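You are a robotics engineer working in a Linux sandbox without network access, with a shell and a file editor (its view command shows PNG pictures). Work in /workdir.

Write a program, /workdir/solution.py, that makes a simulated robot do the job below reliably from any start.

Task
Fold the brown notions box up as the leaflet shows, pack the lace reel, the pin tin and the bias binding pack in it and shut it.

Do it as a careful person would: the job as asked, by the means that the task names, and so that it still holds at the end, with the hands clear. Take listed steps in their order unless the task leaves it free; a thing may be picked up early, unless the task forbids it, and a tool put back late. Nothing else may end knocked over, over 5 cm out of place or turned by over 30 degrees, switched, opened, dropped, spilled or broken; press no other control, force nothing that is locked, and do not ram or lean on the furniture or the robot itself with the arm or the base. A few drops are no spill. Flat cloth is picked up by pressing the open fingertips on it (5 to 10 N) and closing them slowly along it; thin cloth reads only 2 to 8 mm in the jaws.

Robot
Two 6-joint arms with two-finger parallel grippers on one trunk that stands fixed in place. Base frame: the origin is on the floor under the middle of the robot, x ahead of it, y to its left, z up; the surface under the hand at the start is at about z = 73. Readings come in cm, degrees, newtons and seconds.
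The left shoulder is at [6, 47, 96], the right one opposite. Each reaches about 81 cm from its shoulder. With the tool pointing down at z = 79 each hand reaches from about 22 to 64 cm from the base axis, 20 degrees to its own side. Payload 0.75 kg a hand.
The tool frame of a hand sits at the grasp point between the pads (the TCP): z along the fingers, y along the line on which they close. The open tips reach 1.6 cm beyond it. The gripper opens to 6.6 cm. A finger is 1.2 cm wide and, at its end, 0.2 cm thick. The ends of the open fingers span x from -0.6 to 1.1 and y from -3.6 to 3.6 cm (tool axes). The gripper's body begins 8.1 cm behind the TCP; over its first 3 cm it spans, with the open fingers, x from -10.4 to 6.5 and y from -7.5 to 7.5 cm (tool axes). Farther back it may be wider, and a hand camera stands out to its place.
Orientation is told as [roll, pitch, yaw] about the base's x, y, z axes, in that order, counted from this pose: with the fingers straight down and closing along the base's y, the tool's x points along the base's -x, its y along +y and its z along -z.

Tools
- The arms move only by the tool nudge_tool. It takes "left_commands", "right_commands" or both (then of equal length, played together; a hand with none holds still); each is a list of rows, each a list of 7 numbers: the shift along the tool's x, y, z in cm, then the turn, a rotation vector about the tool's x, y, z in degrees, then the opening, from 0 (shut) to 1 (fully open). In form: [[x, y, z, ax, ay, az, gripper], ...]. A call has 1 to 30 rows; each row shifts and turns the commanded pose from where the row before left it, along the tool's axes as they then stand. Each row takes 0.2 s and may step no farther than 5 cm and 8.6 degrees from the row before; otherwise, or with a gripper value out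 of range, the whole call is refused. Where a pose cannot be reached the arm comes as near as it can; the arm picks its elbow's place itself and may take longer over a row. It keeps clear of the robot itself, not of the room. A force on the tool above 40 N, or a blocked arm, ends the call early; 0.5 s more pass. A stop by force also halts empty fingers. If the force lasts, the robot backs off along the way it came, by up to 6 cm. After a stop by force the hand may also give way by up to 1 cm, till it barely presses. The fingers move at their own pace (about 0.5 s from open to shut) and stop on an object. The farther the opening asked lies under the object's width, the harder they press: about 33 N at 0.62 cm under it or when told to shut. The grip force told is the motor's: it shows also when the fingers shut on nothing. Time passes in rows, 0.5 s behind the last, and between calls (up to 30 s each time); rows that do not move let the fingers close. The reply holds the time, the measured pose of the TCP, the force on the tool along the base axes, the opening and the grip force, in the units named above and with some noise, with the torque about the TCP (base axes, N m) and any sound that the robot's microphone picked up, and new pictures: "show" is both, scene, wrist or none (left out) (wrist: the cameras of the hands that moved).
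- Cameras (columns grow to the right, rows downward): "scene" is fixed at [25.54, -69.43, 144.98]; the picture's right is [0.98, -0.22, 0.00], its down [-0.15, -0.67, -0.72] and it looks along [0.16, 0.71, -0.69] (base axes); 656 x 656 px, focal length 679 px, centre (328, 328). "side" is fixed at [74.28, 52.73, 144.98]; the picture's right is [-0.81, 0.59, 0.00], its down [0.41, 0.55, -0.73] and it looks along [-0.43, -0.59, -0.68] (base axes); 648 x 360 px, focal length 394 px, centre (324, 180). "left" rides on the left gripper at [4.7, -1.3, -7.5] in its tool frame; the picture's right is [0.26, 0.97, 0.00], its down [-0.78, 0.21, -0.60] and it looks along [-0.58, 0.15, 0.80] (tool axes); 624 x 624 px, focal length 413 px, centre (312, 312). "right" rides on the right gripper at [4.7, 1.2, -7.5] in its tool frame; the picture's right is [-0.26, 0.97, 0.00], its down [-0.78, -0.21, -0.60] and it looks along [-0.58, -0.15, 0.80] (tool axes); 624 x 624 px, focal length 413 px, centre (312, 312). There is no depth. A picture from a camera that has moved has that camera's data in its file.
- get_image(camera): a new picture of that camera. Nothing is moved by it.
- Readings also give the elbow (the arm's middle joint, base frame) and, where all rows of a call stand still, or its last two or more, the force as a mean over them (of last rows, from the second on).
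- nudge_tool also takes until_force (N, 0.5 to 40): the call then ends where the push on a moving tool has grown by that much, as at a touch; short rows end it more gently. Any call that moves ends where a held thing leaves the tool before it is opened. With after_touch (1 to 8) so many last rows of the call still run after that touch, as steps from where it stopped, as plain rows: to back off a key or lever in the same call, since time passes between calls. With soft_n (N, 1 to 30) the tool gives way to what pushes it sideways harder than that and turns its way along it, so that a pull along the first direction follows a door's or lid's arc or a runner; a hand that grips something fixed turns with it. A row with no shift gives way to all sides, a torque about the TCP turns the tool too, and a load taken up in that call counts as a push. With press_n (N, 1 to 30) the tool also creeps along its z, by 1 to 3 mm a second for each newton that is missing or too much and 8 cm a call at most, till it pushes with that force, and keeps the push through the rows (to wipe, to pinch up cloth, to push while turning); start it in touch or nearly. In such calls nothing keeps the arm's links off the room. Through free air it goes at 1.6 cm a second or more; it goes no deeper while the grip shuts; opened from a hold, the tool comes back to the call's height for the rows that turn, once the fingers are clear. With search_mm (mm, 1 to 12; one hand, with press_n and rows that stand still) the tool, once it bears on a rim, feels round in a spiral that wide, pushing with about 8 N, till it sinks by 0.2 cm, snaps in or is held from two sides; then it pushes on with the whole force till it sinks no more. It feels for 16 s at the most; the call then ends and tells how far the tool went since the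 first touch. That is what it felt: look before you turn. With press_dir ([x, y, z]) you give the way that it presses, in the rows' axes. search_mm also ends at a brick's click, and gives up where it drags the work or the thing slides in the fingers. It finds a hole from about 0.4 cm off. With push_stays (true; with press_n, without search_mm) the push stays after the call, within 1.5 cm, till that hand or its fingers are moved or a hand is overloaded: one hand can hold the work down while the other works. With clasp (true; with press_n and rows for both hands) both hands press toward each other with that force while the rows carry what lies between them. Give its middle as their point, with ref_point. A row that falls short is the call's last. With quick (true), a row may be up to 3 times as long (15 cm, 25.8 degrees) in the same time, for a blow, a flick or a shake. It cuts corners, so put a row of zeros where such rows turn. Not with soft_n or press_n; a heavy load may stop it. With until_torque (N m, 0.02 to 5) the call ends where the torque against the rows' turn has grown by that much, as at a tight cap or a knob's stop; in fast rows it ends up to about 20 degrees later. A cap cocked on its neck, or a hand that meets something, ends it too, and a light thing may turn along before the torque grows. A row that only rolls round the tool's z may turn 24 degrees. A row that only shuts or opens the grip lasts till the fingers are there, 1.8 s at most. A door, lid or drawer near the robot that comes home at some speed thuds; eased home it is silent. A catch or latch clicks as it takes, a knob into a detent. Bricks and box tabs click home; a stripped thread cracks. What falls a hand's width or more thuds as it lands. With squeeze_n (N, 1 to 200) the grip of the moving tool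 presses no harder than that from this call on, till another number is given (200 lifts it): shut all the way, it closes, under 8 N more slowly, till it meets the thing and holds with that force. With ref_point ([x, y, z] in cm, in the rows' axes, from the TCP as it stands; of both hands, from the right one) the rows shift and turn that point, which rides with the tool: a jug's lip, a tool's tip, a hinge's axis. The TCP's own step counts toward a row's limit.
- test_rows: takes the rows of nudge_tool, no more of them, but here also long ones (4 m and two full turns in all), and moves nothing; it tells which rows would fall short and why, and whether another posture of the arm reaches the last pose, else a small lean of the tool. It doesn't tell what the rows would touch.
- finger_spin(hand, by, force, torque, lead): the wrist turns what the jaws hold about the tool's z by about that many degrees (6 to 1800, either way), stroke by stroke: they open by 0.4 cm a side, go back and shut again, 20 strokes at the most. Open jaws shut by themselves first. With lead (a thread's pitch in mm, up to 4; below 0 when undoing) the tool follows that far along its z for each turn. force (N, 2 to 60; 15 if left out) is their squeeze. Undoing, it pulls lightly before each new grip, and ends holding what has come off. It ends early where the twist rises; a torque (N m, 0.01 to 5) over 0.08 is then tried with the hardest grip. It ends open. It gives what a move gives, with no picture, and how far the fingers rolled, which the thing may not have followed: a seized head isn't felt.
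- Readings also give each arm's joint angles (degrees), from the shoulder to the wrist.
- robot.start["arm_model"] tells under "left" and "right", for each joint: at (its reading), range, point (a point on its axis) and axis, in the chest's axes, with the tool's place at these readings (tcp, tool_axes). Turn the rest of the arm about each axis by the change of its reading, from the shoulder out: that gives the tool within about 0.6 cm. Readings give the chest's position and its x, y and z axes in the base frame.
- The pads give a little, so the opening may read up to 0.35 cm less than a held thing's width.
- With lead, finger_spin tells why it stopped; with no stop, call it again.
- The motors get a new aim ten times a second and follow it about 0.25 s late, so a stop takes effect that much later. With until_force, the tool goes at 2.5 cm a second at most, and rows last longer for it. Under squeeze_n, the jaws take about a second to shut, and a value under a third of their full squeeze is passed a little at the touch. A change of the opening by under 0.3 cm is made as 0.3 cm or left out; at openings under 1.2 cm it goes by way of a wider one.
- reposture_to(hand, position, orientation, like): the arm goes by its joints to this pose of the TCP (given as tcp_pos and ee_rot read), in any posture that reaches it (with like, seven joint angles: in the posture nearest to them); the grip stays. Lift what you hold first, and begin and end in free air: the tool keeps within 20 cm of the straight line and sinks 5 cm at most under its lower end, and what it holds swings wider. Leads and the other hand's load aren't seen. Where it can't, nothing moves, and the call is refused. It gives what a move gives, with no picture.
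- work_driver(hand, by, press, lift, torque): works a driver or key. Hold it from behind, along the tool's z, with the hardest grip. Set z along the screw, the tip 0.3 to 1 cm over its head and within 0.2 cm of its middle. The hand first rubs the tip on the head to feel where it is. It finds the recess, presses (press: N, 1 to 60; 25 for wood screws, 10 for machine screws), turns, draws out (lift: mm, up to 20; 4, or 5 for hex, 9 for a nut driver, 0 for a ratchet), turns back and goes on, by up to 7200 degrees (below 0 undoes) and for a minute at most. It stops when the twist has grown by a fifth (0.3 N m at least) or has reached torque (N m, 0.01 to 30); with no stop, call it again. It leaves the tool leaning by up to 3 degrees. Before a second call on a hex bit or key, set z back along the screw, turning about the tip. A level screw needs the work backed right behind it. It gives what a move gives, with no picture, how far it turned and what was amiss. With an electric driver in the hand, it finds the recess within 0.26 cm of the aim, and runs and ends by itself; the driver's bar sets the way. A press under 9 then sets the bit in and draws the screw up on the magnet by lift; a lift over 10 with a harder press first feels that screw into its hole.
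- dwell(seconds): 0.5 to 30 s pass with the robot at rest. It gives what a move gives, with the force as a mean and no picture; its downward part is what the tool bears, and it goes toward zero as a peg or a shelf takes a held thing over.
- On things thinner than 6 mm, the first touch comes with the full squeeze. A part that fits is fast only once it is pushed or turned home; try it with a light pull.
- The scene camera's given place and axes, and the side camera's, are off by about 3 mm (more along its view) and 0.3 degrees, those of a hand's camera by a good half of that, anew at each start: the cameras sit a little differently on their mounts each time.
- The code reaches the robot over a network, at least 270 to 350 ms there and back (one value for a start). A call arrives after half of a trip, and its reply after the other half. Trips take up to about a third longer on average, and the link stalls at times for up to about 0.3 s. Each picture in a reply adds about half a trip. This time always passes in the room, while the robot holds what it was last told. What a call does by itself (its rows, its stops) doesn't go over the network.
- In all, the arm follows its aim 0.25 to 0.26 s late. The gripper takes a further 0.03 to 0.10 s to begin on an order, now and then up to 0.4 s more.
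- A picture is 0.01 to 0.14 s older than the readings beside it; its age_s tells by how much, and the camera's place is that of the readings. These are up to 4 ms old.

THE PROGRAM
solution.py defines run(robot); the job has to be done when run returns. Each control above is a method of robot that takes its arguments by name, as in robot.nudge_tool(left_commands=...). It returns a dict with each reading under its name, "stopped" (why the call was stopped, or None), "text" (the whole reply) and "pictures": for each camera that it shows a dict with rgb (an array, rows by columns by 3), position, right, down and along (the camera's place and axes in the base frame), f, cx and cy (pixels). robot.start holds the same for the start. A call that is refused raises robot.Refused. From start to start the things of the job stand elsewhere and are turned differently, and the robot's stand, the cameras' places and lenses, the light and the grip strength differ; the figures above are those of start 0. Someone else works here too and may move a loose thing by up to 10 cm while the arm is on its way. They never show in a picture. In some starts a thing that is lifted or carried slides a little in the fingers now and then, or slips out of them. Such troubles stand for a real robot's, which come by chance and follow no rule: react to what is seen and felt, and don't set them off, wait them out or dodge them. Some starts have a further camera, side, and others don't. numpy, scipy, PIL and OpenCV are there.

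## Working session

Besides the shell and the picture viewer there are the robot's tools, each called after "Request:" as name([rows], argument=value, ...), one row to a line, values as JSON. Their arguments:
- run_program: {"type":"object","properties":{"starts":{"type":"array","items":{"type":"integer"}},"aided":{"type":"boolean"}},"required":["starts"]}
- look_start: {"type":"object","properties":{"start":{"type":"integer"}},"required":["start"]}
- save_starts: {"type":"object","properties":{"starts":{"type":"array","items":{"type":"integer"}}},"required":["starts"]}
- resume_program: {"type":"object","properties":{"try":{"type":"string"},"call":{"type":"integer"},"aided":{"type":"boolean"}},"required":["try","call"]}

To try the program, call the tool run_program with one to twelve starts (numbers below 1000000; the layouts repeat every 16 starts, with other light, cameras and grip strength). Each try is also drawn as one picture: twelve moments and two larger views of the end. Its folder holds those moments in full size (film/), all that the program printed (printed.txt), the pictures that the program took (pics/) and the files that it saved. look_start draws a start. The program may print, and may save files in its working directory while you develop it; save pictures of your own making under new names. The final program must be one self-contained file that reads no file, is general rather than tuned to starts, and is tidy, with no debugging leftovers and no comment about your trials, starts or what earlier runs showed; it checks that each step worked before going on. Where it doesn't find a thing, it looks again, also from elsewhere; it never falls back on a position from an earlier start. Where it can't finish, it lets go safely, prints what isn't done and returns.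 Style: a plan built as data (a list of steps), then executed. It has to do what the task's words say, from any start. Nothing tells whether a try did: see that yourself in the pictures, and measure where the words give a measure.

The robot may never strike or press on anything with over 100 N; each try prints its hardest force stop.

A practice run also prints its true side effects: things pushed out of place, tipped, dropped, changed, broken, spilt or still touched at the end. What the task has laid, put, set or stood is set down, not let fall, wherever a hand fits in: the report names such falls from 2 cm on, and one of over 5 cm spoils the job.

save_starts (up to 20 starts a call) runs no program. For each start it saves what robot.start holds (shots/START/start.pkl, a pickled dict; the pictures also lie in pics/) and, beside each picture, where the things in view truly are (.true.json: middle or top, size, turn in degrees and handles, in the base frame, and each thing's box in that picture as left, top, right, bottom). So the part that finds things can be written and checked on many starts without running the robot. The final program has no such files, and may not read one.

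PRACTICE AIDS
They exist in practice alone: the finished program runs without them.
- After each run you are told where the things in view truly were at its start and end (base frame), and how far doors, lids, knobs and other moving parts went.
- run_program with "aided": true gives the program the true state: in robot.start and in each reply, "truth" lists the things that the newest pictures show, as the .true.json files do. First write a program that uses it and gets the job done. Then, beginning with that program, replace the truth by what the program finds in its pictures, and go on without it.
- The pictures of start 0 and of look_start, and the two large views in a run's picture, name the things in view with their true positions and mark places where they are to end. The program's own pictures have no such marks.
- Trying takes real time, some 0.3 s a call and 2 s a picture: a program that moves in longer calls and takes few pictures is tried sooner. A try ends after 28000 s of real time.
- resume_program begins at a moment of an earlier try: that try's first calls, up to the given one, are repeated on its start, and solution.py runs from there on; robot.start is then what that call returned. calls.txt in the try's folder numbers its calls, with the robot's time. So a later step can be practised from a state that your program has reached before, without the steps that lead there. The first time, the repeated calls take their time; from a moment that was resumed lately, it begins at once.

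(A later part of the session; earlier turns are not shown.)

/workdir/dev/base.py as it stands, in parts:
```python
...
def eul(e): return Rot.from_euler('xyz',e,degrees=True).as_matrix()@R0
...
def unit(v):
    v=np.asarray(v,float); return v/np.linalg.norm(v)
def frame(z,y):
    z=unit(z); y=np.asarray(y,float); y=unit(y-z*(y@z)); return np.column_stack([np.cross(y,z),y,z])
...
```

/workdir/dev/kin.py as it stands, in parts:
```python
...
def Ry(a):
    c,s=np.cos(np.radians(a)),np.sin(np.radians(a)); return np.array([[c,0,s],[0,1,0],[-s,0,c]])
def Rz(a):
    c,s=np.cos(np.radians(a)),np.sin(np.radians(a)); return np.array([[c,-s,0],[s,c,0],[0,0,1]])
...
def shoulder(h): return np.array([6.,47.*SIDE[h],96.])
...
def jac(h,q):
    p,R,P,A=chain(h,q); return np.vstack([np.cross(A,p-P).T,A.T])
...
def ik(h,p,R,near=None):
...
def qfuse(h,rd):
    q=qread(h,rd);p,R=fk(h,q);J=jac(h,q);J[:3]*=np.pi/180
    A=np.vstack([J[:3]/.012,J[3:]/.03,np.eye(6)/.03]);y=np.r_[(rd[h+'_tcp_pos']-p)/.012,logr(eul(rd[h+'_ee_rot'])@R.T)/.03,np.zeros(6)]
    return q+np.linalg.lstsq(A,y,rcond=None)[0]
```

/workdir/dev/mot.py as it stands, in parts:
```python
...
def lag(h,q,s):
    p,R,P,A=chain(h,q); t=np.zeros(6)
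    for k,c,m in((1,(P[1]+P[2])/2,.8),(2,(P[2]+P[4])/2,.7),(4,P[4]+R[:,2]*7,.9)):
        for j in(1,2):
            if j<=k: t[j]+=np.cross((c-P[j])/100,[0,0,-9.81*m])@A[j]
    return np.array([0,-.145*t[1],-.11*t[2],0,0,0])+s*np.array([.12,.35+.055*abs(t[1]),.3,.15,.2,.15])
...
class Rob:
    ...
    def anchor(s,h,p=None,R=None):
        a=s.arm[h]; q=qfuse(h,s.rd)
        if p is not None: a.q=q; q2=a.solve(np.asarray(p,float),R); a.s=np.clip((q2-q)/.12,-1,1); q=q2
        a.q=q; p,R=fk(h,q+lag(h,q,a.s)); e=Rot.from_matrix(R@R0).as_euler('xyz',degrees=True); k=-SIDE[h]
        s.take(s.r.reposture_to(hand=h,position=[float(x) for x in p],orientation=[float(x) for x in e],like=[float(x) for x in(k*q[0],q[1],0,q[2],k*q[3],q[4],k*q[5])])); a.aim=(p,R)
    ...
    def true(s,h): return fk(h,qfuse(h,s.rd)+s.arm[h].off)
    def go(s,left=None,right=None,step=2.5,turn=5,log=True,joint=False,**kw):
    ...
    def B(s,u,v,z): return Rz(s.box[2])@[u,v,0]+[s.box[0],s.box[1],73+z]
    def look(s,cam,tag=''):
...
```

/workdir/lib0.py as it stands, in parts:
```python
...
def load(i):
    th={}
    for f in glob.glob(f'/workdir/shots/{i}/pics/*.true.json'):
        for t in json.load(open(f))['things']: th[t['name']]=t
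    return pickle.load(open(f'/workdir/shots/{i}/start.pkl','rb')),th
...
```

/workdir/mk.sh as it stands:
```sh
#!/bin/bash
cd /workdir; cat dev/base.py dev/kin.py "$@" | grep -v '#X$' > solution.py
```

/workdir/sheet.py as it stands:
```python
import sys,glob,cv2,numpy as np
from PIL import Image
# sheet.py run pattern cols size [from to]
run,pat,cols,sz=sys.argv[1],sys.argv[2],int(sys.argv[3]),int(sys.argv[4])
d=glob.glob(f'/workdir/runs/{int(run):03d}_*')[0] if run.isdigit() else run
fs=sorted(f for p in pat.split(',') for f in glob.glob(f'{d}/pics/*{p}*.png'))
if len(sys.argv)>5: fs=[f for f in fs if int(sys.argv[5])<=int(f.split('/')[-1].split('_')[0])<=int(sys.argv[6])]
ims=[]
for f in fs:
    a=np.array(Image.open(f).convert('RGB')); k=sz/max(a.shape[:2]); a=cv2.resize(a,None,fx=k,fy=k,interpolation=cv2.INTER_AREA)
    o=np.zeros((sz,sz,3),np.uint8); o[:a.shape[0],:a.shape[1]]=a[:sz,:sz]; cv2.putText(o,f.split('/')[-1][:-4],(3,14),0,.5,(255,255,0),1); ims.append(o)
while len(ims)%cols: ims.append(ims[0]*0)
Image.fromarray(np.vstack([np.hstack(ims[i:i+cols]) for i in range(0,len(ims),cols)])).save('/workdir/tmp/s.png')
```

```bash
cd /workdir; cat > dev/e7.py <<'E'
def lean(h,p,t,roll=0):
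    d=unit(np.r_[(np.asarray(p)-shoulder(h))[:2],0]); z=d*np.sin(np.radians(t))+[0,0,-np.cos(np.radians(t))]
    return frame(z,np.cross([0,0,1],d))@Rz(roll)
def tip(p,R,w=0,sg=0): return (np.asarray(p)-R@[0,sg*w/2,1.6],R,w)
def run(robot):
    b=Rob(robot,9,[44.59,-11.59,2.57]); h='right'
    b.anchor('left',[30,36,100],eul([0,0,0])); b.anchor(h,[35,-18,92],eul([0,0,30]))
    R=lean(h,b.B(0,0,0),20)
    b.go(right=[tip(b.B(0,0,5),R,6.6)],joint=True,log=0)
    b.go(right=[tip(b.B(0,0,1.5),R,6.6),tip(b.B(0,0,0.1),R,6.6)],step=1); b.look(h)
    b.go(right=[tip(b.B(-2,6,0.1),R,6.6)],step=1); P=b.B(-2,6,5); b.look(h)
    b.go(right=[tip(P,R,6.6)]); b.look(h)
    L=lean('left',b.B(-3,3,0),30)
    for tilt,z,push in((30,0,.5),(45,-.1,1.),(20,-.1,1.5)):
        Z=Rz(b.box[2]); D=Z@Ry(-tilt)@eul([0,0,90])
        if D[2,1]<0: sg=1
        else: sg=-1
        f=lambda u,z,w=6.6:tip(b.B(u,-3,z),D,w,sg)
        b.go(right=[f(-14.5,5)],joint=True,log=0)
        b.go(left=[tip(b.B(-3,3,5),L)],joint=True,log=0)
        b.go(left=[tip(b.B(-3,3,1.5),L),tip(b.B(-3,3,-.2),L)],right=[f(-14.5,1.5),f(-14.5,z+.2*np.sin(np.radians(tilt)))],step=1)
        b.go(right=[f(-13.45+push,z+.2*np.sin(np.radians(tilt)))],step=.4); bx=b.box; b.look(h); b.box=bx
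        for a in(10,25,45):
            r=4.8-push; b.go(right=[f(-8.65-r*np.cos(np.radians(a)),.15+r*np.sin(np.radians(a)))],step=.5); t=b.look(h); b.box=bx
            if t['left side']['now']<2: break
        b.go(right=[f(-14.5,5)],left=[tip(b.B(-3,3,5),L)],log=0); t=b.look(h)
        if t['left side']['now']>2: break
E
./mk.sh dev/mot.py dev/e7.py
```

```text
(no output)
```

Request:
run_program(starts=[9], aided=true)

```text
start 9: the program ran to its end; ended at 51 s after 36 calls; force stops 0; side effects: none; picture: runs/013_start9/film.png
truly, at the start (base frame, cm): brown notions box middle [44.6, -11.6, 73.1], turned 3.0 degrees; lace reel middle [44.2, 34.4, 73.9], turned -4.0 degrees; brown notions box inside top [44.6, -11.4, 73.3], turned 3.0 degrees; pin tin middle [34.6, -34.6, 73.9], turned 95.0 degrees; bias binding pack middle [32.8, 25.2, 73.8], turned -43.0 degrees; brown notions box left front ear middle [34.0, -21.6, 73.1], turned to -0.0 degrees (shut 90.0, open 0.0); brown notions box left side middle [33.5, -12.1, 73.1], turned to 0.0 degrees (shut 90.0, open 0.0); brown notions box front wall middle [45.0, -20.9, 73.1], turned to -0.0 degrees (shut 90.0, open 0.0); brown notions box wall top middle [45.1, -23.6, 73.1], turned to -0.0 degrees (shut 90.0, open 0.0); brown notions box inner wall middle [45.3, -26.3, 73.1], turned to 0.0 degrees (shut 90.0, open 0.0); brown notions box lid flap middle [43.4, 14.9, 73.1], turned to 0.0 degrees (shut 90.0, open 0.0); brown notions box left back ear middle [33.1, -2.8, 73.1], turned to 0.0 degrees (shut 90.0, open 0.0); brown notions box back wall middle [44.2, -2.3, 73.1], turned to -0.0 degrees (shut 90.0, open 0.0); brown notions box left lid wing middle [33.8, 6.4, 73.1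], turned to 0.0 degrees (shut 90.0, open 0.0); brown notions box lid middle [43.8, 6.5, 73.1], turned to -0.0 degrees (shut 90.0, open 0.0); brown notions box right front ear middle [56.1, -20.6, 73.1], turned to -0.0 degrees (shut 90.0, open 0.0)
truly, at the end (base frame, cm): brown notions box middle [45.0, -7.9, 73.2], turned 2.0 degrees; lace reel middle [44.2, 34.4, 73.9], turned -4.0 degrees; brown notions box inside top [45.0, -7.7, 73.3], turned 2.0 degrees; pin tin middle [34.6, -34.6, 73.9], turned 95.0 degrees; bias binding pack middle [32.8, 25.2, 73.8], turned -43.0 degrees; brown notions box left side middle [34.0, -8.3, 73.2], turned to 0.0 degrees (shut 90.0, open 0.0); brown notions box back wall middle [44.7, 1.4, 73.1], turned to -0.0 degrees (shut 90.0, open 0.0); brown notions box left front ear middle [34.3, -17.8, 73.2], turned to 0.0 degrees (shut 90.0, open 0.0); brown notions box left back ear middle [33.7, 1.0, 73.2], turned to 0.0 degrees (shut 90.0, open 0.0); brown notions box front wall middle [45.3, -17.2, 73.2], turned to 0.0 degrees (shut 90.0, open 0.0); brown notions box lid middle [44.4, 10.2, 73.1], turned to 0.0 degrees (shut 90.0, open 0.0); brown notions box right side middle [56.1, -7.5, 73.2], turned to 0.0 degrees (shut 90.0, open 0.0); brown notions box right back ear middle [55.8, 1.7, 73.2], turned to 0.0 degrees (shut 90.0, open 0.0); brown notions box left lid wing middle [34.4, 10.2, 73.2], turned to 0.0 degrees (shut 90.0, open 0.0); brown notions box wall top middle [45.4, -20.0, 73.2], turned to -0.0 degrees (shut 90.0, open 0.0); brown notions box inner wall middle [45.5, -22.7, 73.2], turned to -0.0 degrees (shut 90.0, open 0.0)
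truly, parts that move: brown notions box left front ear turns from 90 (shut) to 0 (open) degrees: -0 at the start, -0 to -0 on the way, 0 at the end; brown notions box left side turns from 90 (shut) to 0 (open) degrees: 0 at the start, 0 to 0 on the way, 0 at the end; brown notions box front wall turns from 90 (shut) to 0 (open) degrees: -0 at the start, -0 to -0 on the way, 0 at the end; brown notions box wall top turns from 90 (shut) to 0 (open) degrees: -0 at the start, -0 to -0 on the way, -0 at the end; brown notions box inner wall turns from 90 (shut) to 0 (open) degrees: 0 at the start, 0 to 0 on the way, -0 at the end; brown notions box lid flap turns from 90 (shut) to 0 (open) degrees: 0 at the start, 0 to 0 on the way, 0 at the end; brown notions box left back ear turns from 90 (shut) to 0 (open) degrees: 0 at the start, 0 to 0 on the way, 0 at the end; brown notions box back wall turns from 90 (shut) to 0 (open) degrees: -0 at the start, -0 to -0 on the way, -0 at the end
#4 t=8 r e=[0.06 0.17 0.46] er=[ 0.2 -0.1  0.2] F=[-7. -6. 10.] w=6.6
    [5] [44.8, -11.4, 73.1] 3.0 0 
#6 t=10 r e=[ 0.82 -0.54  0.46] er=[ 0.3 -0.4 -0.9] F=[-5. -8.  7.] w=6.58
    [7] [43.8, -6.9, 73.1] -1.0 0 
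#8 t=12 r e=[-0.02  0.01  0.03] er=[-0.  -0.1 -0.1] F=[ 5.  5. -6.] w=6.6
    [9] [43.6, -6.9, 73.2] -1.0 0 
#12 t=22 l e=[ 0.05 -0.4   1.03] er=[-0.6 -0.6 -0.2] F=[-8. 11. 14.] w=0.0
#12 t=22 r e=[ 0.05 -0.17 -0.06] er=[-0.3  0.  -0.2] F=[-2. -6.  5.] w=6.6
#13 t=24 r e=[-0.51  0.21 -0.05] er=[-0.4 -0.1  0.9] F=[-6. -8.  7.] w=6.6
    [14] [44.0, -7.4, 73.1] 0.0 0 
#15 t=26 r e=[-0.06 -0.15 -0.14] er=[-0.5  0.2  0.1] F=[ 1.  1. -7.] w=6.6
    [16] [44.0, -7.5, 73.1] 0.0 0 
    [18] [44.0, -7.4, 73.2] -1.0 0 
#21 t=33 l e=[ 0.07 -0.37  1.04] er=[-0.6 -0.5 -0.3] F=[-7. 12. 13.] w=0.0
#21 t=33 r e=[0.01 0.03 0.06] er=[-0.4  0.4  0. ] F=[-4. -8.  8.] w=6.58
#22 t=35 r e=[-1.45  0.79  0.05] er=[-1.   0.2  2.5] F=[-12. -10.  13.] w=6.58
    [23] [44.3, -7.8, 73.1] 0.0 0 
#24 t=37 r e=[ 0.03  0.08 -0.12] er=[0.2 0.1 0. ] F=[ 2.  7. -8.] w=6.6
    [25] [44.6, -7.8, 73.1] 1.0 0 
    [27] [44.5, -7.7, 73.1] 0.0 0 
#30 t=45 l e=[ 0.2  -0.3   1.03] er=[-0.8 -0.6 -0.1] F=[-8. 11. 13.] w=0.0
#30 t=45 r e=[-0.13 -0.29  0.02] er=[-0.4  0.4  0.3] F=[ -6. -10.  11.] w=6.6
#31 t=48 r e=[-1.15  0.56  0.02] er=[-0.4  0.5  1.7] F=[-11.  -8.   9.] w=6.6
    [32] [44.8, -8.1, 73.1] 1.0 0 
   TXT ['right hand out of reach, approached as far as the arm can: row 1 (row 1: the arm would meet the other arm; short by 1.2 cm and 1.0 degrees)']
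#33 t=49 r e=[-0.76  0.33 -0.72] er=[-0.1  0.4  0.8] F=[-3.  0.  3.] w=6.6
    [34] [45.1, -8.0, 73.1] 2.0 0 
    [36] [45.0, -7.9, 73.2] 2.0 0
```

```bash
cd /workdir; python3 sheet.py 13 right 3 480 14 34; ls runs/013_start9/pics runs/013_start9/film
```

```text
runs/013_start9/film:
00_0s.png
01_6s.png
02_11s.png
03_11s.png
04_20s.png
05_26s.png
06_31s.png
07_37s.png
08_42s.png
09_42s.png
10_47s.png
11_51s.png

runs/013_start9/pics:
000_left.json
000_left.png
000_right.json
000_right.png
000_scene.json
000_scene.png
000_side.json
000_side.png
006_right.json
006_right.png
008_right.json
008_right.png
011_right.json
011_right.png
017_right.json
017_right.png
020_right.json
020_right.png
022_right.json
022_right.png
028_right.json
028_right.png
031_right.json
031_right.png
033_right.json
033_right.png
040_right.json
040_right.png
042_right.json
042_right.png
044_right.json
044_right.png
```

View /workdir/tmp/s.png

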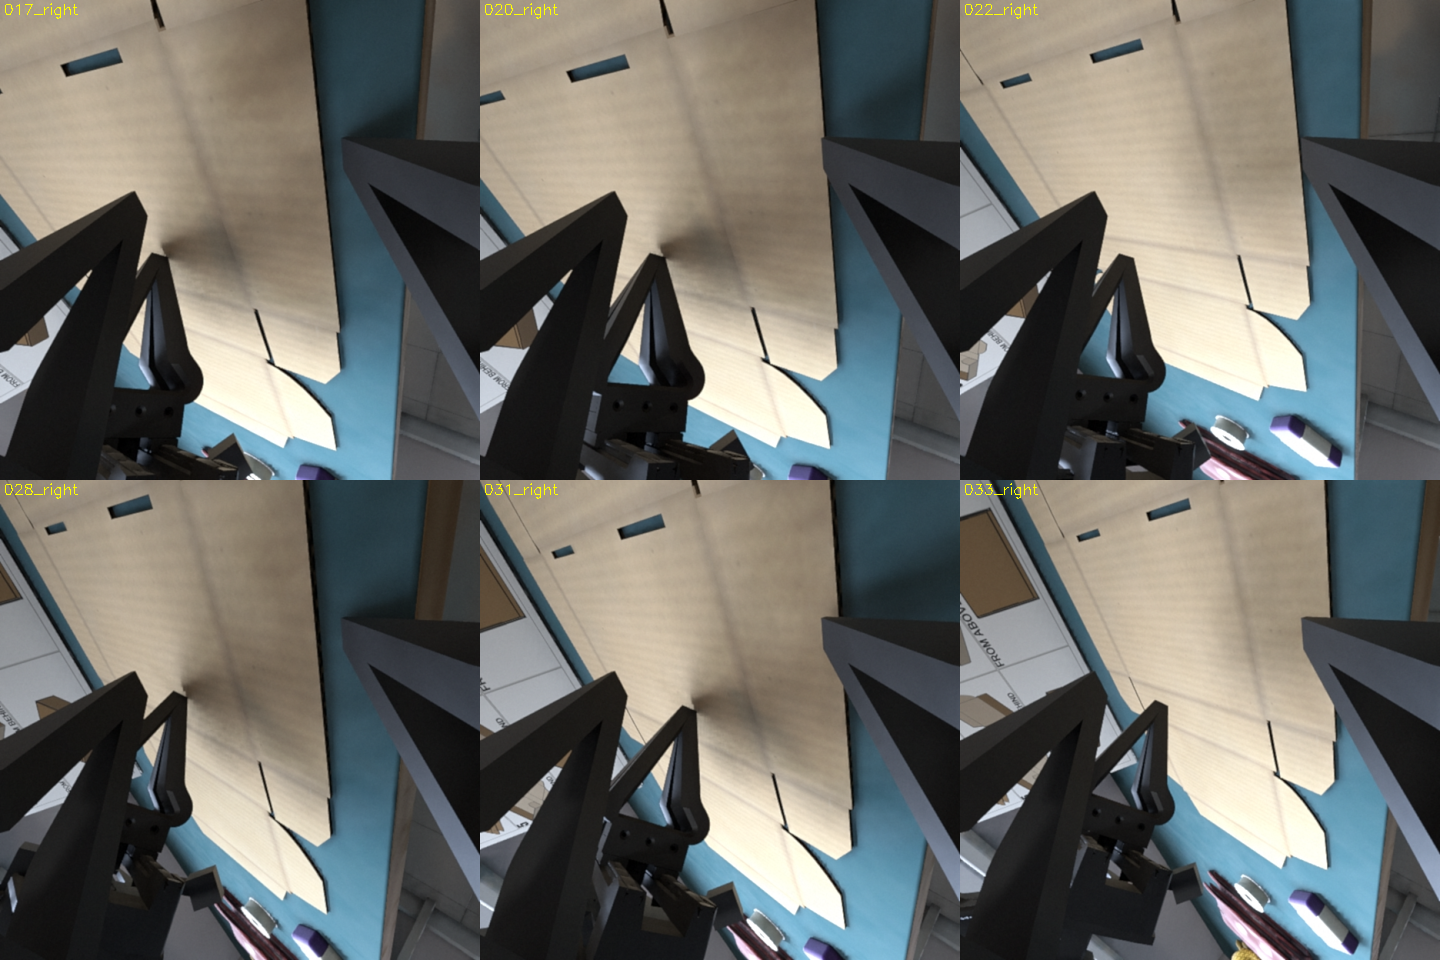

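```bash
cd /workdir; cat > dev/h1.py <<'E'
def lean(h,p,t,roll=0):
    d=unit(np.r_[(np.asarray(p)-shoulder(h))[:2],0]); z=d*np.sin(np.radians(t))+[0,0,-np.cos(np.radians(t))]
    return frame(z,np.cross([0,0,1],d))@Rz(roll)
def tip(p,R,w=0,sg=0): return (np.asarray(p)-R@[0,sg*w/2,1.6],R,w)
def cs(a): return np.cos(np.radians(a)),np.sin(np.radians(a))
E
cat > dev/e8.py <<'E'
def run(robot):
    b=Rob(robot,9,[44.59,-11.59,2.57]); h='right'
    b.anchor('left',[30,36,100],eul([0,0,0])); b.anchor(h,[35,-18,92],eul([0,0,30]))
    G=np.array([38.7,-4,0])
    for i in range(3):
        d=np.r_[G[:2]-b.box[:2],0]; a=G[2]-b.box[2]
        if np.linalg.norm(d)<.7 and abs(a)<2: break
        R=lean(h,b.B(0,0,0),10)
        b.go(right=[tip(b.B(0,0,4),R,6.6)],joint=True,log=0)
        b.go(right=[tip(b.B(0,0,1.5),R,6.6),tip(b.B(0,0,0.2),R,6.6)],step=1)
        d=d+.6*unit(d)
        b.go(right=[tip(b.B(0,0,0.2)+d,Rz(a)@R,6.6)],step=1)
        b.go(right=[tip(b.B(0,0,4)+d,Rz(a)@R,6.6)],log=0); b.look(h)
    L=lean('left',b.B(-2,5,0),25)
    Z=Rz(b.box[2]); D=Z@Ry(-30)@eul([0,0,90]); sg=1 if D[2,1]<0 else -1
    f=lambda u,z,w=6.6:tip(b.B(u,-4,z),D,w,sg)
    def arc(a,r=4.): c,s=cs(a); return f(-8.65-r*c-.15*s,.15+r*s-.15*c)
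    b.go(right=[f(-14.5,5)],joint=True,log=0)
    b.go(left=[tip(b.B(-2,5,5),L)],joint=True,log=0)
    b.go(left=[tip(b.B(-2,5,1.5),L),tip(b.B(-2,5,0.1),L)],right=[f(-14.5,1.5),f(-14.5,-1.5)],step=1)
    b.go(right=[f(-12.9,-1.5),f(-12.9,-1)],step=.5); bx=b.box; b.look(h); b.box=bx
    for a in(0,10,20,30,0,45,20,60,30,90,45):
        b.go(right=[arc(a)],step=.7); t=b.look(h,f'a={a}'); b.box=bx
E
./mk.sh dev/mot.py dev/h1.py dev/e8.py
```

```text
(no output)
```

Request:
run_program(starts=[9], aided=true)

```text
start 9: the program ran to its end; ended at 57 s after 44 calls; force stops 0; side effects: none; picture: runs/014_start9/film.png
truly, at the start (base frame, cm): brown notions box middle [44.6, -11.6, 73.1], turned 3.0 degrees; lace reel middle [44.2, 34.4, 73.9], turned -4.0 degrees; brown notions box inside top [44.6, -11.4, 73.3], turned 3.0 degrees; pin tin middle [34.6, -34.6, 73.9], turned 95.0 degrees; bias binding pack middle [32.8, 25.2, 73.8], turned -43.0 degrees; brown notions box left front ear middle [34.0, -21.6, 73.1], turned to -0.0 degrees (shut 90.0, open 0.0); brown notions box left side middle [33.5, -12.1, 73.1], turned to 0.0 degrees (shut 90.0, open 0.0); brown notions box front wall middle [45.0, -20.9, 73.1], turned to -0.0 degrees (shut 90.0, open 0.0); brown notions box wall top middle [45.1, -23.6, 73.1], turned to -0.0 degrees (shut 90.0, open 0.0); brown notions box inner wall middle [45.3, -26.3, 73.1], turned to 0.0 degrees (shut 90.0, open 0.0); brown notions box lid flap middle [43.4, 14.9, 73.1], turned to 0.0 degrees (shut 90.0, open 0.0); brown notions box left back ear middle [33.1, -2.8, 73.1], turned to 0.0 degrees (shut 90.0, open 0.0); brown notions box back wall middle [44.2, -2.3, 73.1], turned to -0.0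 degrees (shut 90.0, open 0.0); brown notions box left lid wing middle [33.8, 6.4, 73.1], turned to 0.0 degrees (shut 90.0, open 0.0); brown notions box lid middle [43.8, 6.5, 73.1], turned to -0.0 degrees (shut 90.0, open 0.0); brown notions box right front ear middle [56.1, -20.6, 73.1], turned to -0.0 degrees (shut 90.0, open 0.0)
truly, at the end (base frame, cm): brown notions box middle [39.7, -4.8, 73.2], turned -4.0 degrees; lace reel middle [44.2, 34.4, 73.9], turned -4.0 degrees; brown notions box inside top [39.7, -4.6, 73.3], turned -4.0 degrees; pin tin middle [34.6, -34.6, 73.9], turned 95.0 degrees; bias binding pack middle [32.2, 25.9, 73.8], turned -39.0 degrees; brown notions box back wall middle [40.3, 4.5, 73.2], turned to 0.0 degrees (shut 90.0, open 0.0); brown notions box left back ear middle [29.3, 5.3, 73.2], turned to 0.0 degrees (shut 90.0, open 0.0); brown notions box left side middle [28.6, -4.0, 73.2], turned to 0.0 degrees (shut 90.0, open 0.0); brown notions box left front ear middle [28.0, -13.5, 73.2], turned to 0.0 degrees (shut 90.0, open 0.0); brown notions box lid middle [40.9, 13.3, 73.2], turned to -0.0 degrees (shut 90.0, open 0.0); brown notions box right back ear middle [51.3, 3.7, 73.2], turned to 0.0 degrees (shut 90.0, open 0.0); brown notions box right side middle [50.7, -5.5, 73.2], turned to 0.0 degrees (shut 90.0, open 0.0); brown notions box left lid wing middle [31.0, 14.3, 73.2], turned to 0.0 degrees (shut 90.0, open 0.0); brown notions box front wall middle [39.0, -14.1, 73.2], turned to 0.0 degrees (shut 90.0, open 0.0); brown notions box wall top middle [38.8, -16.8, 73.2], turned to 0.0 degrees (shut 90.0, open 0.0); brown notions box inner wall middle [38.6, -19.5, 73.2], turned to 0.0 degrees (shut 90.0, open 0.0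)
truly, parts that move: brown notions box left front ear turns from 90 (shut) to 0 (open) degrees: -0 at the start, -0 to -0 on the way, 0 at the end; brown notions box left side turns from 90 (shut) to 0 (open) degrees: 0 at the start, 0 to 0 on the way, 0 at the end; brown notions box front wall turns from 90 (shut) to 0 (open) degrees: -0 at the start, -0 to -0 on the way, 0 at the end; brown notions box wall top turns from 90 (shut) to 0 (open) degrees: -0 at the start, -0 to -0 on the way, 0 at the end; brown notions box inner wall turns from 90 (shut) to 0 (open) degrees: 0 at the start, 0 to 0 on the way, 0 at the end; brown notions box lid flap turns from 90 (shut) to 0 (open) degrees: 0 at the start, 0 to 0 on the way, 0 at the end; brown notions box left back ear turns from 90 (shut) to 0 (open) degrees: 0 at the start, 0 to 0 on the way, 0 at the end; brown notions box back wall turns from 90 (shut) to 0 (open) degrees: -0 at the start, -0 to -0 on the way, 0 at the end
#4 t=7 r e=[0.06 0.07 0.2 ] er=[ 0.  -0.   0.2] F=[-3. -3.  6.] w=6.6
#5 t=10 r e=[ 0.59 -0.28  0.2 ] er=[ 0.1 -0.2 -0.3] F=[ -5. -10.   7.] w=6.6
    [7] [41.6, -7.1, 73.2] -1.0 0 
#9 t=15 r e=[ 0.04 -0.22  0.21] er=[-0.   0.3 -0.1] F=[-8. -8.  9.] w=6.6
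#10 t=17 r e=[ 0.47 -0.2   0.19] er=[-0.   0.  -0.5] F=[ -6. -10.   5.] w=6.6
    [12] [40.5, -5.4, 73.2] -2.0 0 
#14 t=22 r e=[-0.09 -0.16  0.18] er=[-0.2  0.2 -0. ] F=[-7. -8.  9.] w=6.6
#15 t=23 r e=[ 0.46 -0.42  0.22] er=[-0.  -0.  -0.7] F=[-3. -6.  6.] w=6.58
    [17] [39.7, -4.8, 73.2] -4.0 0 
   TXT ["right hand out of reach, approached as far as the arm can: row 1 (row 1: the arm would meet the robot's body; short by 0.8 cm and 1.0 degrees)"]
#20 t=33 l e=[-0.1   0.27  3.83] er=[0.4 0.1 0. ] F=[-6.  9.  3.] w=0.0
#20 t=33 r e=[0.16 0.17 6.34] er=[ 0.4 -0.2 -0.1] F=[1. 0. 4.] w=6.6
#21 t=35 r e=[-0.09 -0.33  5.92] er=[-0.6  0.2 -0. ] F=[ 1.  3. -6.] w=6.6
    [22] [39.7, -4.8, 73.2] -4.0 0 
#23 t=37 r e=[-0.19 -0.37  5.76] er=[-0.5  0.2 -0.1] F=[-0.  1. -7.] w=6.6
   a=0 [24] [39.7, -4.8, 73.2] -4.0 0 
#25 t=38 r e=[-0.21 -0.38  5.78] er=[-0.5  0.2  0.1] F=[ 1.  3. -7.] w=6.6
   a=10 [26] [39.7, -4.8, 73.2] -4.0 0 
#27 t=40 r e=[-0.22 -0.43  5.77] er=[-0.8  0.2  0. ] F=[ 0.  1. -7.] w=6.6
   a=20 [28] [39.7, -4.8, 73.2] -4.0 0 
#29 t=41 r e=[-0.03 -0.28  5.84] er=[-0.7  0.2 -0. ] F=[ 0.  0. -7.] w=6.6
   a=30 [30] [39.7, -4.8, 73.2] -4.0 0 
#31 t=43 r e=[-0.04 -0.34  6.21] er=[ 0.3  0.3 -0.2] F=[0. 2. 3.] w=6.6
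   a=0 [32] [39.7, -4.8, 73.2] -4.0 0 
#33 t=45 r e=[-0.11 -0.24  5.96] er=[-0.5  0.1  0. ] F=[ 0.  2. -6.] w=6.6
   a=45 [34] [39.7, -4.8, 73.2] -4.0 0 
#35 t=47 r e=[-0.07 -0.36  6.12] er=[-0.   0.3  0. ] F=[0. 1. 4.] w=6.6
   a=20 [36] [39.7, -4.8, 73.2] -4.0 0 
#37 t=49 r e=[-0.16 -0.23  5.97] er=[-0.4  0.4  0.1] F=[ 2.  1. -7.] w=6.6
   a=60 [38] [39.7, -4.8, 73.2] -4.0 0 
#39 t=51 r e=[-0.05 -0.37  6.2 ] er=[ 0.1 -0.  -0.1] F=[0. 1. 4.] w=6.6
   a=30 [40] [39.7, -4.8, 73.2] -4.0 0 
#41 t=54 r e=[ 0.02 -0.16  5.96] er=[-0.4  0.2 -0.1] F=[ 2.  1. -7.] w=6.6
   a=90 [42] [39.7, -4.8, 73.2] -4.0 0 
#43 t=56 r e=[-0.17 -0.37  5.8 ] er=[-0.4  0.4  0. ] F=[1. 3. 0.] w=6.6
   a=45 [44] [39.7, -4.8, 73.2] -4.0 0
```

```bash
cd /workdir; head -30 runs/014_start9/calls.txt | cut -c1-120
cat > dev/e8.py <<'E'
def run(robot):
    b=Rob(robot,9,[39.7,-4.8,-3.7]); h='right'
    b.anchor('left',[30,36,100],eul([0,0,0])); b.anchor(h,[35,-12,85],eul([0,0,60]))
    L=lean('left',b.B(-2,5,0),25)
    Z=Rz(b.box[2]); D=Z@Ry(-10)@eul([0,0,90]); sg=1 if D[2,1]<0 else -1
    f=lambda u,z,w=6.6,t=0:tip(b.B(u,-4,z),Z@Ry(t)@Z.T@D,w,sg)
    def arc(a,r=4.): c,s=cs(a); return f(-8.65-r*c-.15*s,.15+r*s-.15*c)
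    b.go(right=[f(-14.2,5)],joint=True,log=0)
    b.go(left=[tip(b.B(-2,5,5),L)],joint=True,log=0)
    b.go(left=[tip(b.B(-2,5,1.5),L),tip(b.B(-2,5,-.1),L)],right=[f(-14.2,1.5),f(-14.2,-.7)],step=1)
    b.go(right=[f(-12.9,-.7)],step=.5); bx=b.box; b.look(h); b.box=bx
    for a in(0,10,20,30,0,45,20,60,30,90,45):
        b.go(right=[arc(a)],step=.7); t=b.look(h,f'a={a}'); b.box=bx
        if a==30 and t['left side']['now']<2: break
E
./mk.sh dev/mot.py dev/h1.py dev/e8.py
```

```text
1 1.7 s reposture_to
2 3.1 s reposture_to
3 5.5 s nudge_tool
4 7.3 s nudge_tool
5 10.3 s nudge_tool
6 11.5 s nudge_tool
7 11.8 s get_image
8 13.6 s nudge_tool
9 15.4 s nudge_tool
10 17.3 s nudge_tool
11 18.5 s nudge_tool
12 18.8 s get_image
13 20.2 s nudge_tool
14 22.0 s nudge_tool
15 23.4 s nudge_tool
16 24.6 s nudge_tool
17 25.0 s get_image
18 27.9 s nudge_tool
19 32.2 s nudge_tool
20 33.2 s nudge_tool
21 35.0 s nudge_tool
22 35.3 s get_image
23 36.7 s nudge_tool
24 37.0 s get_image
25 38.2 s nudge_tool
26 38.5 s get_image
27 39.7 s nudge_tool
28 40.0 s get_image
29 41.2 s nudge_tool
30 41.5 s get_image
```

Request:
resume_program(try="014_start9", call=17, aided=true)

```text
start 9: the program ran to its end; ended at 44 s after 15 calls; force stops 0; side effects: notions box is still touched; picture: runs/015_start9/film.png
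truly, at the start (base frame, cm): brown notions box middle [44.6, -11.6, 73.1], turned 3.0 degrees; lace reel middle [44.2, 34.4, 73.9], turned -4.0 degrees; brown notions box inside top [44.6, -11.4, 73.3], turned 3.0 degrees; pin tin middle [34.6, -34.6, 73.9], turned 95.0 degrees; bias binding pack middle [32.8, 25.2, 73.8], turned -43.0 degrees; brown notions box left front ear middle [34.0, -21.6, 73.1], turned to -0.0 degrees (shut 90.0, open 0.0); brown notions box left side middle [33.5, -12.1, 73.1], turned to 0.0 degrees (shut 90.0, open 0.0); brown notions box front wall middle [45.0, -20.9, 73.1], turned to -0.0 degrees (shut 90.0, open 0.0); brown notions box wall top middle [45.1, -23.6, 73.1], turned to -0.0 degrees (shut 90.0, open 0.0); brown notions box inner wall middle [45.3, -26.3, 73.1], turned to 0.0 degrees (shut 90.0, open 0.0); brown notions box lid flap middle [43.4, 14.9, 73.1], turned to 0.0 degrees (shut 90.0, open 0.0); brown notions box left back ear middle [33.1, -2.8, 73.1], turned to 0.0 degrees (shut 90.0, open 0.0); brown notions box back wall middle [44.2, -2.3, 73.1], turned to -0.0 degrees (shut 90.0, open 0.0); brown notions box left lid wing middle [33.8, 6.4, 73.1], turned to 0.0 degrees (shut 90.0, open 0.0); brown notions box lid middle [43.8, 6.5, 73.1], turned to -0.0 degrees (shut 90.0, open 0.0); brown notions box right front ear middle [56.1, -20.6, 73.1], turned to -0.0 degrees (shut 90.0, open 0.0)
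truly, at the end (base frame, cm): brown notions box middle [40.1, -5.2, 73.1], turned -4.0 degrees; lace reel middle [44.2, 34.4, 73.9], turned -4.0 degrees; brown notions box inside top [40.1, -5.1, 73.3], turned -4.0 degrees; pin tin middle [34.6, -34.6, 73.9], turned 95.0 degrees; bias binding pack middle [32.2, 25.9, 73.8], turned -39.0 degrees; brown notions box left side middle [29.0, -4.5, 73.2], turned to 0.4 degrees (shut 90.0, open 0.0); brown notions box back wall middle [40.7, 4.1, 73.1], turned to 0.0 degrees (shut 90.0, open 0.0); brown notions box left front ear middle [28.5, -14.0, 73.2], turned to -0.0 degrees (shut 90.0, open 0.0); brown notions box left back ear middle [29.7, 4.7, 73.2], turned to 0.4 degrees (shut 90.0, open 0.0); brown notions box front wall middle [39.5, -14.5, 73.2], turned to 0.2 degrees (shut 90.0, open 0.0); brown notions box lid middle [41.2, 12.9, 73.1], turned to 0.0 degrees (shut 90.0, open 0.0); brown notions box wall top middle [39.3, -17.3, 73.2], turned to -0.0 degrees (shut 90.0, open 0.0); brown notions box right back ear middle [51.7, 3.3, 73.2], turned to 0.8 degrees (shut 90.0, open 0.0); brown notions box right side middle [51.1, -5.9, 73.2], turned to 0.0 degrees (shut 90.0, open 0.0); brown notions box left lid wing middle [31.3, 13.8, 73.2], turned to 0.0 degrees (shut 90.0, open 0.0); brown notions box inner wall middle [39.2, -20.0, 73.2], turned to -0.0 degrees (shut 90.0, open 0.0)
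truly, parts that move: brown notions box left front ear turns from 90 (shut) to 0 (open) degrees: -0 at the start, -0 to -0 on the way, -0 at the end; brown notions box left side turns from 90 (shut) to 0 (open) degrees: 0 at the start, 0 to 6 on the way, 0.4 at the end; brown notions box front wall turns from 90 (shut) to 0 (open) degrees: -0 at the start, -0 to 0.2 on the way, 0.2 at the end; brown notions box wall top turns from 90 (shut) to 0 (open) degrees: -0 at the start, -0 to -0 on the way, -0 at the end; brown notions box inner wall turns from 90 (shut) to 0 (open) degrees: 0 at the start, 0 to 0 on the way, -0 at the end; brown notions box lid flap turns from 90 (shut) to 0 (open) degrees: 0 at the start, 0 to 0 on the way, 0 at the end; brown notions box left back ear turns from 90 (shut) to 0 (open) degrees: 0 at the start, 0 to 0.4 on the way, 0.4 at the end; brown notions box back wall turns from 90 (shut) to 0 (open) degrees: -0 at the start, -0 to 0.8 on the way, 0 at the end
#5 t=36 l e=[-0.01 -0.39  0.85] er=[-0.6 -0.4 -0.4] F=[-5.  7. 11.] w=0.0
#5 t=36 r e=[-0.1  -0.16 -0.18] er=[-0.7  0.2  0.1] F=[-3. -7.  4.] w=6.6
#6 t=38 r e=[-0.12 -0.   -0.06] er=[-0.1  0.1  0.1] F=[-4. -7.  3.] w=6.6
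    [7] [39.9, -5.2, 73.1] -4.0 0 
#8 t=39 r e=[-0.26  0.09 -0.36] er=[-0.4  0.2  0.3] F=[ 1.  4. -9.] w=6.6
   a=0 [9] [40.0, -5.2, 73.1] -4.0 0 LS=3
#10 t=41 r e=[-0.24  0.18 -0.37] er=[-0.2  0.1  0.2] F=[ 2.  6. -9.] w=6.6
   a=10 [11] [40.1, -5.2, 73.2] -4.0 1 LS=6 RB=1 BW=1
#12 t=42 r e=[-0.09  0.1  -0.18] er=[-0.1 -0.   0. ] F=[ 0.  1. -7.] w=6.6
   a=20 [13] [40.1, -5.2, 73.1] -4.0 0 RB=1
   TXT ['right hand out of reach, approached as far as the arm can: row 1 (row 1: the arm would meet the other arm; short by 0.5 cm and 0.0 degrees)']
#14 t=44 r e=[-0.28  0.04 -0.68] er=[-0.2  0.   0.1] F=[ 1.  1. -7.] w=6.6
   a=30 [15] [40.1, -5.2, 73.1] -4.0 0 RB=1
```

```bash
cd /workdir; cat > dev/e9.py <<'E'
def run(robot):
    b=Rob(robot,9,[44.59,-11.59,2.57]); h='right'; LOG=[]
    b.anchor('left',[30,36,100],eul([0,0,0])); b.anchor(h,[35,-18,92],eul([0,0,30]))
    def rec(tag):
        a=b.arm[h]; q=qfuse(h,b.rd); qc=ik(h,*a.aim,q); LOG.append((tag,q,qc,np.array(b.rd[h+'_ft_force']),np.array(b.rd[h+'_torque'])))
        d=unit(np.r_[(b.true(h)[0]-shoulder(h))[:2],0]); t=np.cross([0,0,1],d); F=LOG[-1][3]
        print(tag,'dq',(qc-q).round(1),'F rtz',np.array([F@d,F@t,F[2]]).round(1),'p',b.true(h)[0].round(2))
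    P=b.B(-4,-3,0); R=lean(h,P,0); d=unit(np.r_[(P-shoulder(h))[:2],0]); t=np.cross([0,0,1],d); up=np.array([0,0,1.])
    for z,s in((-.3,4),(-1.2,-7),(-2.4,9)):
        b.go(right=[tip(P+4*up,R)],joint=True,log=0)
        b.go(right=[tip(P+1*up,R)],log=0); rec('free')
        b.go(right=[tip(P+z*up,R)],step=.7,log=0); rec('press'); b.look(h)
        for k in(1/3,2/3,1):
            b.go(right=[tip(P+z*up+t*s*k,R)],step=1,log=0); rec('slide')
        b.look(h); p=b.true(h)[0]
        b.go(right=[(p+[0,0,z],R),(p+3*up,R)],log=0); rec('up')
    pickle.dump(LOG,open('log.pkl','wb'))
E
./mk.sh dev/mot.py dev/h1.py dev/e9.py
```

```text
(no output)
```

Request:
run_program(starts=[9], aided=true)

```text
start 9: the program ran to its end; ended at 36 s after 29 calls; force stops 1, the hardest at 45 N; side effects: none; picture: runs/016_start9/film.png
truly, at the start (base frame, cm): brown notions box middle [44.6, -11.6, 73.1], turned 3.0 degrees; lace reel middle [44.2, 34.4, 73.9], turned -4.0 degrees; brown notions box inside top [44.6, -11.4, 73.3], turned 3.0 degrees; pin tin middle [34.6, -34.6, 73.9], turned 95.0 degrees; bias binding pack middle [32.8, 25.2, 73.8], turned -43.0 degrees; brown notions box left front ear middle [34.0, -21.6, 73.1], turned to -0.0 degrees (shut 90.0, open 0.0); brown notions box left side middle [33.5, -12.1, 73.1], turned to 0.0 degrees (shut 90.0, open 0.0); brown notions box front wall middle [45.0, -20.9, 73.1], turned to -0.0 degrees (shut 90.0, open 0.0); brown notions box wall top middle [45.1, -23.6, 73.1], turned to -0.0 degrees (shut 90.0, open 0.0); brown notions box inner wall middle [45.3, -26.3, 73.1], turned to 0.0 degrees (shut 90.0, open 0.0); brown notions box lid flap middle [43.4, 14.9, 73.1], turned to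 0.0 degrees (shut 90.0, open 0.0); brown notions box left back ear middle [33.1, -2.8, 73.1], turned to 0.0 degrees (shut 90.0, open 0.0); brown notions box back wall middle [44.2, -2.3, 73.1], turned to -0.0 degrees (shut 90.0, open 0.0); brown notions box left lid wing middle [33.8, 6.4, 73.1], turned to 0.0 degrees (shut 90.0, open 0.0); brown notions box lid middle [43.8, 6.5, 73.1], turned to -0.0 degrees (shut 90.0, open 0.0); brown notions box right front ear middle [56.1, -20.6, 73.1], turned to -0.0 degrees (shut 90.0, open 0.0)
truly, at the end (base frame, cm): brown notions box middle [45.3, -5.8, 73.2], turned -2.0 degrees; lace reel middle [44.2, 34.4, 73.9], turned -4.0 degrees; brown notions box inside top [45.3, -5.6, 73.3], turned -2.0 degrees; pin tin middle [34.6, -34.6, 73.9], turned 95.0 degrees; bias binding pack middle [32.8, 25.2, 73.8], turned -43.0 degrees; brown notions box left side middle [34.3, -5.5, 73.2], turned to 0.1 degrees (shut 90.0, open 0.0); brown notions box left front ear middle [34.0, -15.0, 73.2], turned to 0.0 degrees (shut 90.0, open 0.0); brown notions box front wall middle [45.1, -15.1, 73.2], turned to 0.0 degrees (shut 90.0, open 0.0); brown notions box wall top middle [45.0, -17.9, 73.2], turned to 0.0 degrees (shut 90.0, open 0.0); brown notions box inner wall middle [44.9, -20.6, 73.2], turned to 0.0 degrees (shut 90.0, open 0.0); brown notions box left back ear middle [34.6, 3.8, 73.2], turned to 0.0 degrees (shut 90.0, open 0.0); brown notions box back wall middle [45.6, 3.5, 73.2], turned to -0.0 degrees (shut 90.0, open 0.0); brown notions box right side middle [56.4, -6.1, 73.2], turned to 0.1 degrees (shut 90.0, open 0.0); brown notions box right front ear middle [56.1, -15.6, 73.2], turned to 0.0 degrees (shut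 90.0, open 0.0); brown notions box right back ear middle [56.6, 3.1, 73.2], turned to 0.0 degrees (shut 90.0, open 0.0); brown notions box left lid wing middle [35.9, 12.9, 73.2], turned to 0.0 degrees (shut 90.0, open 0.0)
truly, parts that move: brown notions box left front ear turns from 90 (shut) to 0 (open) degrees: -0 at the start, -0 to -0 on the way, 0 at the end; brown notions box left side turns from 90 (shut) to 0 (open) degrees: 0 at the start, 0 to 0.1 on the way, 0.1 at the end; brown notions box front wall turns from 90 (shut) to 0 (open) degrees: -0 at the start, -0 to -0 on the way, 0 at the end; brown notions box wall top turns from 90 (shut) to 0 (open) degrees: -0 at the start, -0 to -0 on the way, 0 at the end; brown notions box inner wall turns from 90 (shut) to 0 (open) degrees: 0 at the start, 0 to 0 on the way, 0 at the end; brown notions box lid flap turns from 90 (shut) to 0 (open) degrees: 0 at the start, 0 to 0 on the way, 0 at the end; brown notions box left back ear turns from 90 (shut) to 0 (open) degrees: 0 at the start, 0 to 0 on the way, 0 at the end; brown notions box back wall turns from 90 (shut) to 0 (open) degrees: -0 at the start, -0 to -0 on the way, -0 at the end
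free dq [-0.1 -0.4  0.1  0.  -0.4 -0.1] F rtz [0.8 0.  3.3] p [ 40.78 -14.73  75.67]
press dq [-0.1  0.3 -0.2  0.  -1.1 -0.1] F rtz [-12.   -0.1  14.9] p [ 40.75 -14.76  74.86]
    [6] [44.6, -11.6, 73.1] 3.0 0 
slide dq [ 1.6  0.3 -0.4  0.3 -0.5  0.7] F rtz [-4.7 -4.1 14.9] p [ 40.81 -14.56  74.87]
slide dq [ 1.8  0.3 -0.5  0.5 -0.1  0.3] F rtz [-6.2 -4.3 13. ] p [ 40.17 -13.69  74.89]
slide dq [ 1.7  0.2 -0.2  0.5 -0.1  0.3] F rtz [-6.8 -3.9 10.2] p [ 39.28 -12.55  74.87]
    [10] [43.4, -9.7, 73.1] 0.0 0 
up dq [ 0.1 -2.1 -0.4  0.  -0.2  0.3] F rtz [ 1.1  0.3 -6.9] p [ 39.36 -12.65  77.81]
free dq [ 0.1 -0.1 -0.3 -0.  -0.2  0.4] F rtz [-1.3  0.4  3.1] p [ 40.71 -14.91  75.69]
press dq [ 0.   1.4 -0.6  0.1 -1.3 -0.1] F rtz [-16.1   0.1  27.1] p [ 41.01 -14.66  74.86]
    [15] [43.8, -9.3, 73.1] 0.0 0 
slide dq [-2.5  1.3 -0.3 -0.7 -1.  -1.1] F rtz [-12.6   6.6  23.4] p [ 41.26 -14.51  74.88]
slide dq [-3.7  1.3 -0.3 -1.1  0.  -0.4] F rtz [-7.5  9.2 21.8] p [ 42.44 -15.16  74.9 ]
slide dq [-3.7  1.1 -0.  -1.   0.1 -0.4] F rtz [-6.5  8.7 17.7] p [ 44.29 -16.66  74.9 ]
    [19] [46.8, -11.2, 73.1] 3.0 0 
up dq [ 0.1 -2.2 -0.5  0.   0.1 -0.1] F rtz [ 1.8 -0.5 -6.2] p [ 44.13 -16.68  77.67]
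free dq [-0.  -0.6  0.1 -0.1 -0.6  0.3] F rtz [-4.4 -0.9  3.6] p [ 40.47 -14.74  75.43]
   TXT ['stops so far: 1, the hardest at 45 N', 'stopped in row 5 (right hand): the force on the tool passed its limit at 45 N (the readings are from after the stop); the commanded pose is now the measured one']
press dq [ 0.   0.  -0.  -0.  -0.   0.1] F rtz [ 6.7  0.3 -0.6] p [ 41.23 -14.    74.9 ]
    [24] [47.7, -10.5, 73.2] 2.0 0 
   TXT ['stops so far: 1, the hardest at 45 N']
slide dq [ 3.   2.8  0.   0.7 -1.4  1.5] F rtz [-14.3  -7.   29.6] p [ 41.19 -13.81  74.89]
   TXT ['stops so far: 1, the hardest at 45 N']
slide dq [ 4.2  2.4  0.3  1.1 -0.6  0.8] F rtz [-8.1 -9.7 23.4] p [ 40.42 -11.87  74.89]
   TXT ['stops so far: 1, the hardest at 45 N']
slide dq [ 3.8  2.3  0.3  1.1 -0.5  0.7] F rtz [-8.4 -8.7 18.9] p [38.26 -9.19 74.88]
    [28] [45.1, -6.2, 73.1] -2.0 0 
   TXT ['stops so far: 1, the hardest at 45 N']
up dq [ 0.1 -1.4 -0.1  0.1 -0.3  0.1] F rtz [ 2.1  0.1 -6. ] p [38.54 -9.24 78.47]
```

```bash
cd /workdir/dev; cat > an4.py <<'E'
import pickle,numpy as np
from kin import *
np.set_printoptions(precision=2,suppress=True,linewidth=200)
exec(open('mot.py').read().split('class Arm')[0])
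L=pickle.load(open('../runs/016_start9/log.pkl','rb'));X=[];Y=[]
for tag,q,qc,F,T in L:
    J=jac('right',q); tau=-(J[:3].T@F/100+J[3:].T@T); dq=qc-q-lag('right',q,0)
    print(tag,tau,dq,T); X.append(tau);Y.append(dq)
X=np.array(X);Y=np.array(Y);k=np.arange(len(X))!=13
for j in range(6): 
    c=np.polyfit(X[k,j],Y[k,j],1); print(j,c,57.3/c[0],np.std(np.polyval(c,X[k,j])-Y[k,j]))
E
python3 an4.py
```

```text
free [ 0.03  1.5   0.86 -0.1  -0.07 -0.06] [-0.07  0.75  0.44  0.02 -0.42 -0.11] [-0.11  0.21 -0.05]
press [ 0.09  4.12 -1.71 -0.01 -2.83 -0.01] [-0.06  1.37  0.16  0.02 -1.11 -0.09] [-0.22  0.32  0.  ]
slide [ 1.92  5.67  1.17  0.64 -1.35  0.04] [ 1.56  1.41 -0.04  0.34 -0.53  0.72] [-0.28  0.31  0.05]
slide [ 2.02  4.54  0.23  0.7  -1.57  0.04] [ 1.82  1.45 -0.24  0.52 -0.08  0.34] [-0.26  0.24  0.05]
slide [ 1.86  3.62 -0.11  0.66 -1.16  0.03] [ 1.72  1.29  0.06  0.49 -0.06  0.3 ] [ 0.09 -0.16  0.03]
up [-0.18 -2.83 -0.98  0.06  0.5   0.06] [ 0.08 -0.98 -0.03  0.01 -0.17  0.32] [ 0.13 -0.22  0.05]
free [-0.22  0.93 -0.06  0.02 -0.54  0.04] [ 0.05  1.02  0.02 -0.03 -0.21  0.37] [-0.23  0.15  0.05]
press [-0.02  8.92 -0.68  0.08 -3.78  0.03] [ 0.03  2.55 -0.28  0.11 -1.25 -0.11] [-0.42  0.34  0.05]
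slide [-3.04  7.99 -0.08 -1.03 -3.06 -0.06] [-2.47  2.41  0.   -0.68 -0.98 -1.12] [-0.35  0.34 -0.04]
slide [-4.44  8.62  1.84 -1.5  -1.8   0.03] [-3.65  2.4   0.04 -1.05  0.01 -0.38] [-0.1   0.24  0.04]
slide [-4.23  7.26  1.67 -1.37 -1.27  0.02] [-3.69  2.27  0.31 -1.02  0.12 -0.4 ] [ 0.04 -0.06  0.02]
up [ 0.27 -2.43 -0.59  0.03  0.64 -0.02] [ 0.06 -1.03 -0.17  0.04  0.1  -0.08] [ 0.21 -0.16 -0.03]
free [ 0.41  0.52 -1.17  0.25 -1.16  0.03] [-0.04  0.53  0.37 -0.07 -0.58  0.31] [-0.24  0.14  0.04]
press [-0.14  1.13  2.5  -0.11  1.35 -0.02] [ 0.02  1.12  0.31 -0.05 -0.02  0.08] [ 0.02  0.   -0.02]
slide [ 3.29 10.66  0.8   1.19 -3.29  0.12] [ 3.03  3.95  0.32  0.67 -1.39  1.51] [-0.46  0.38  0.13]
slide [ 4.78  9.49  2.24  1.56 -1.7   0.02] [ 4.24  3.53  0.63  1.1  -0.62  0.82] [-0.28  0.12  0.02]
slide [ 4.25  7.68  1.5   1.46 -1.42  0.08] [ 3.84  3.47  0.66  1.1  -0.48  0.74] [-0.02 -0.14  0.08]
up [-0.05 -2.39 -0.55  0.03  0.65  0.02] [ 0.08 -0.21  0.23  0.08 -0.26  0.15] [ 0.15 -0.17  0.01]
0 [0.87 0.04] 66.15720577824817 0.16799268860400363
1 [0.32 0.16] 180.96953230577688 0.39858482720005495
2 [0.11 0.12] 522.4320881829033 0.24065919151104545
3 [ 0.69 -0.01] 82.80206773568382 0.08679420072416848
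4 [ 0.27 -0.1 ] 213.81120495697982 0.30004265276158415
5 [10.34 -0.06] 5.540469510146856 0.3546206354195792
```

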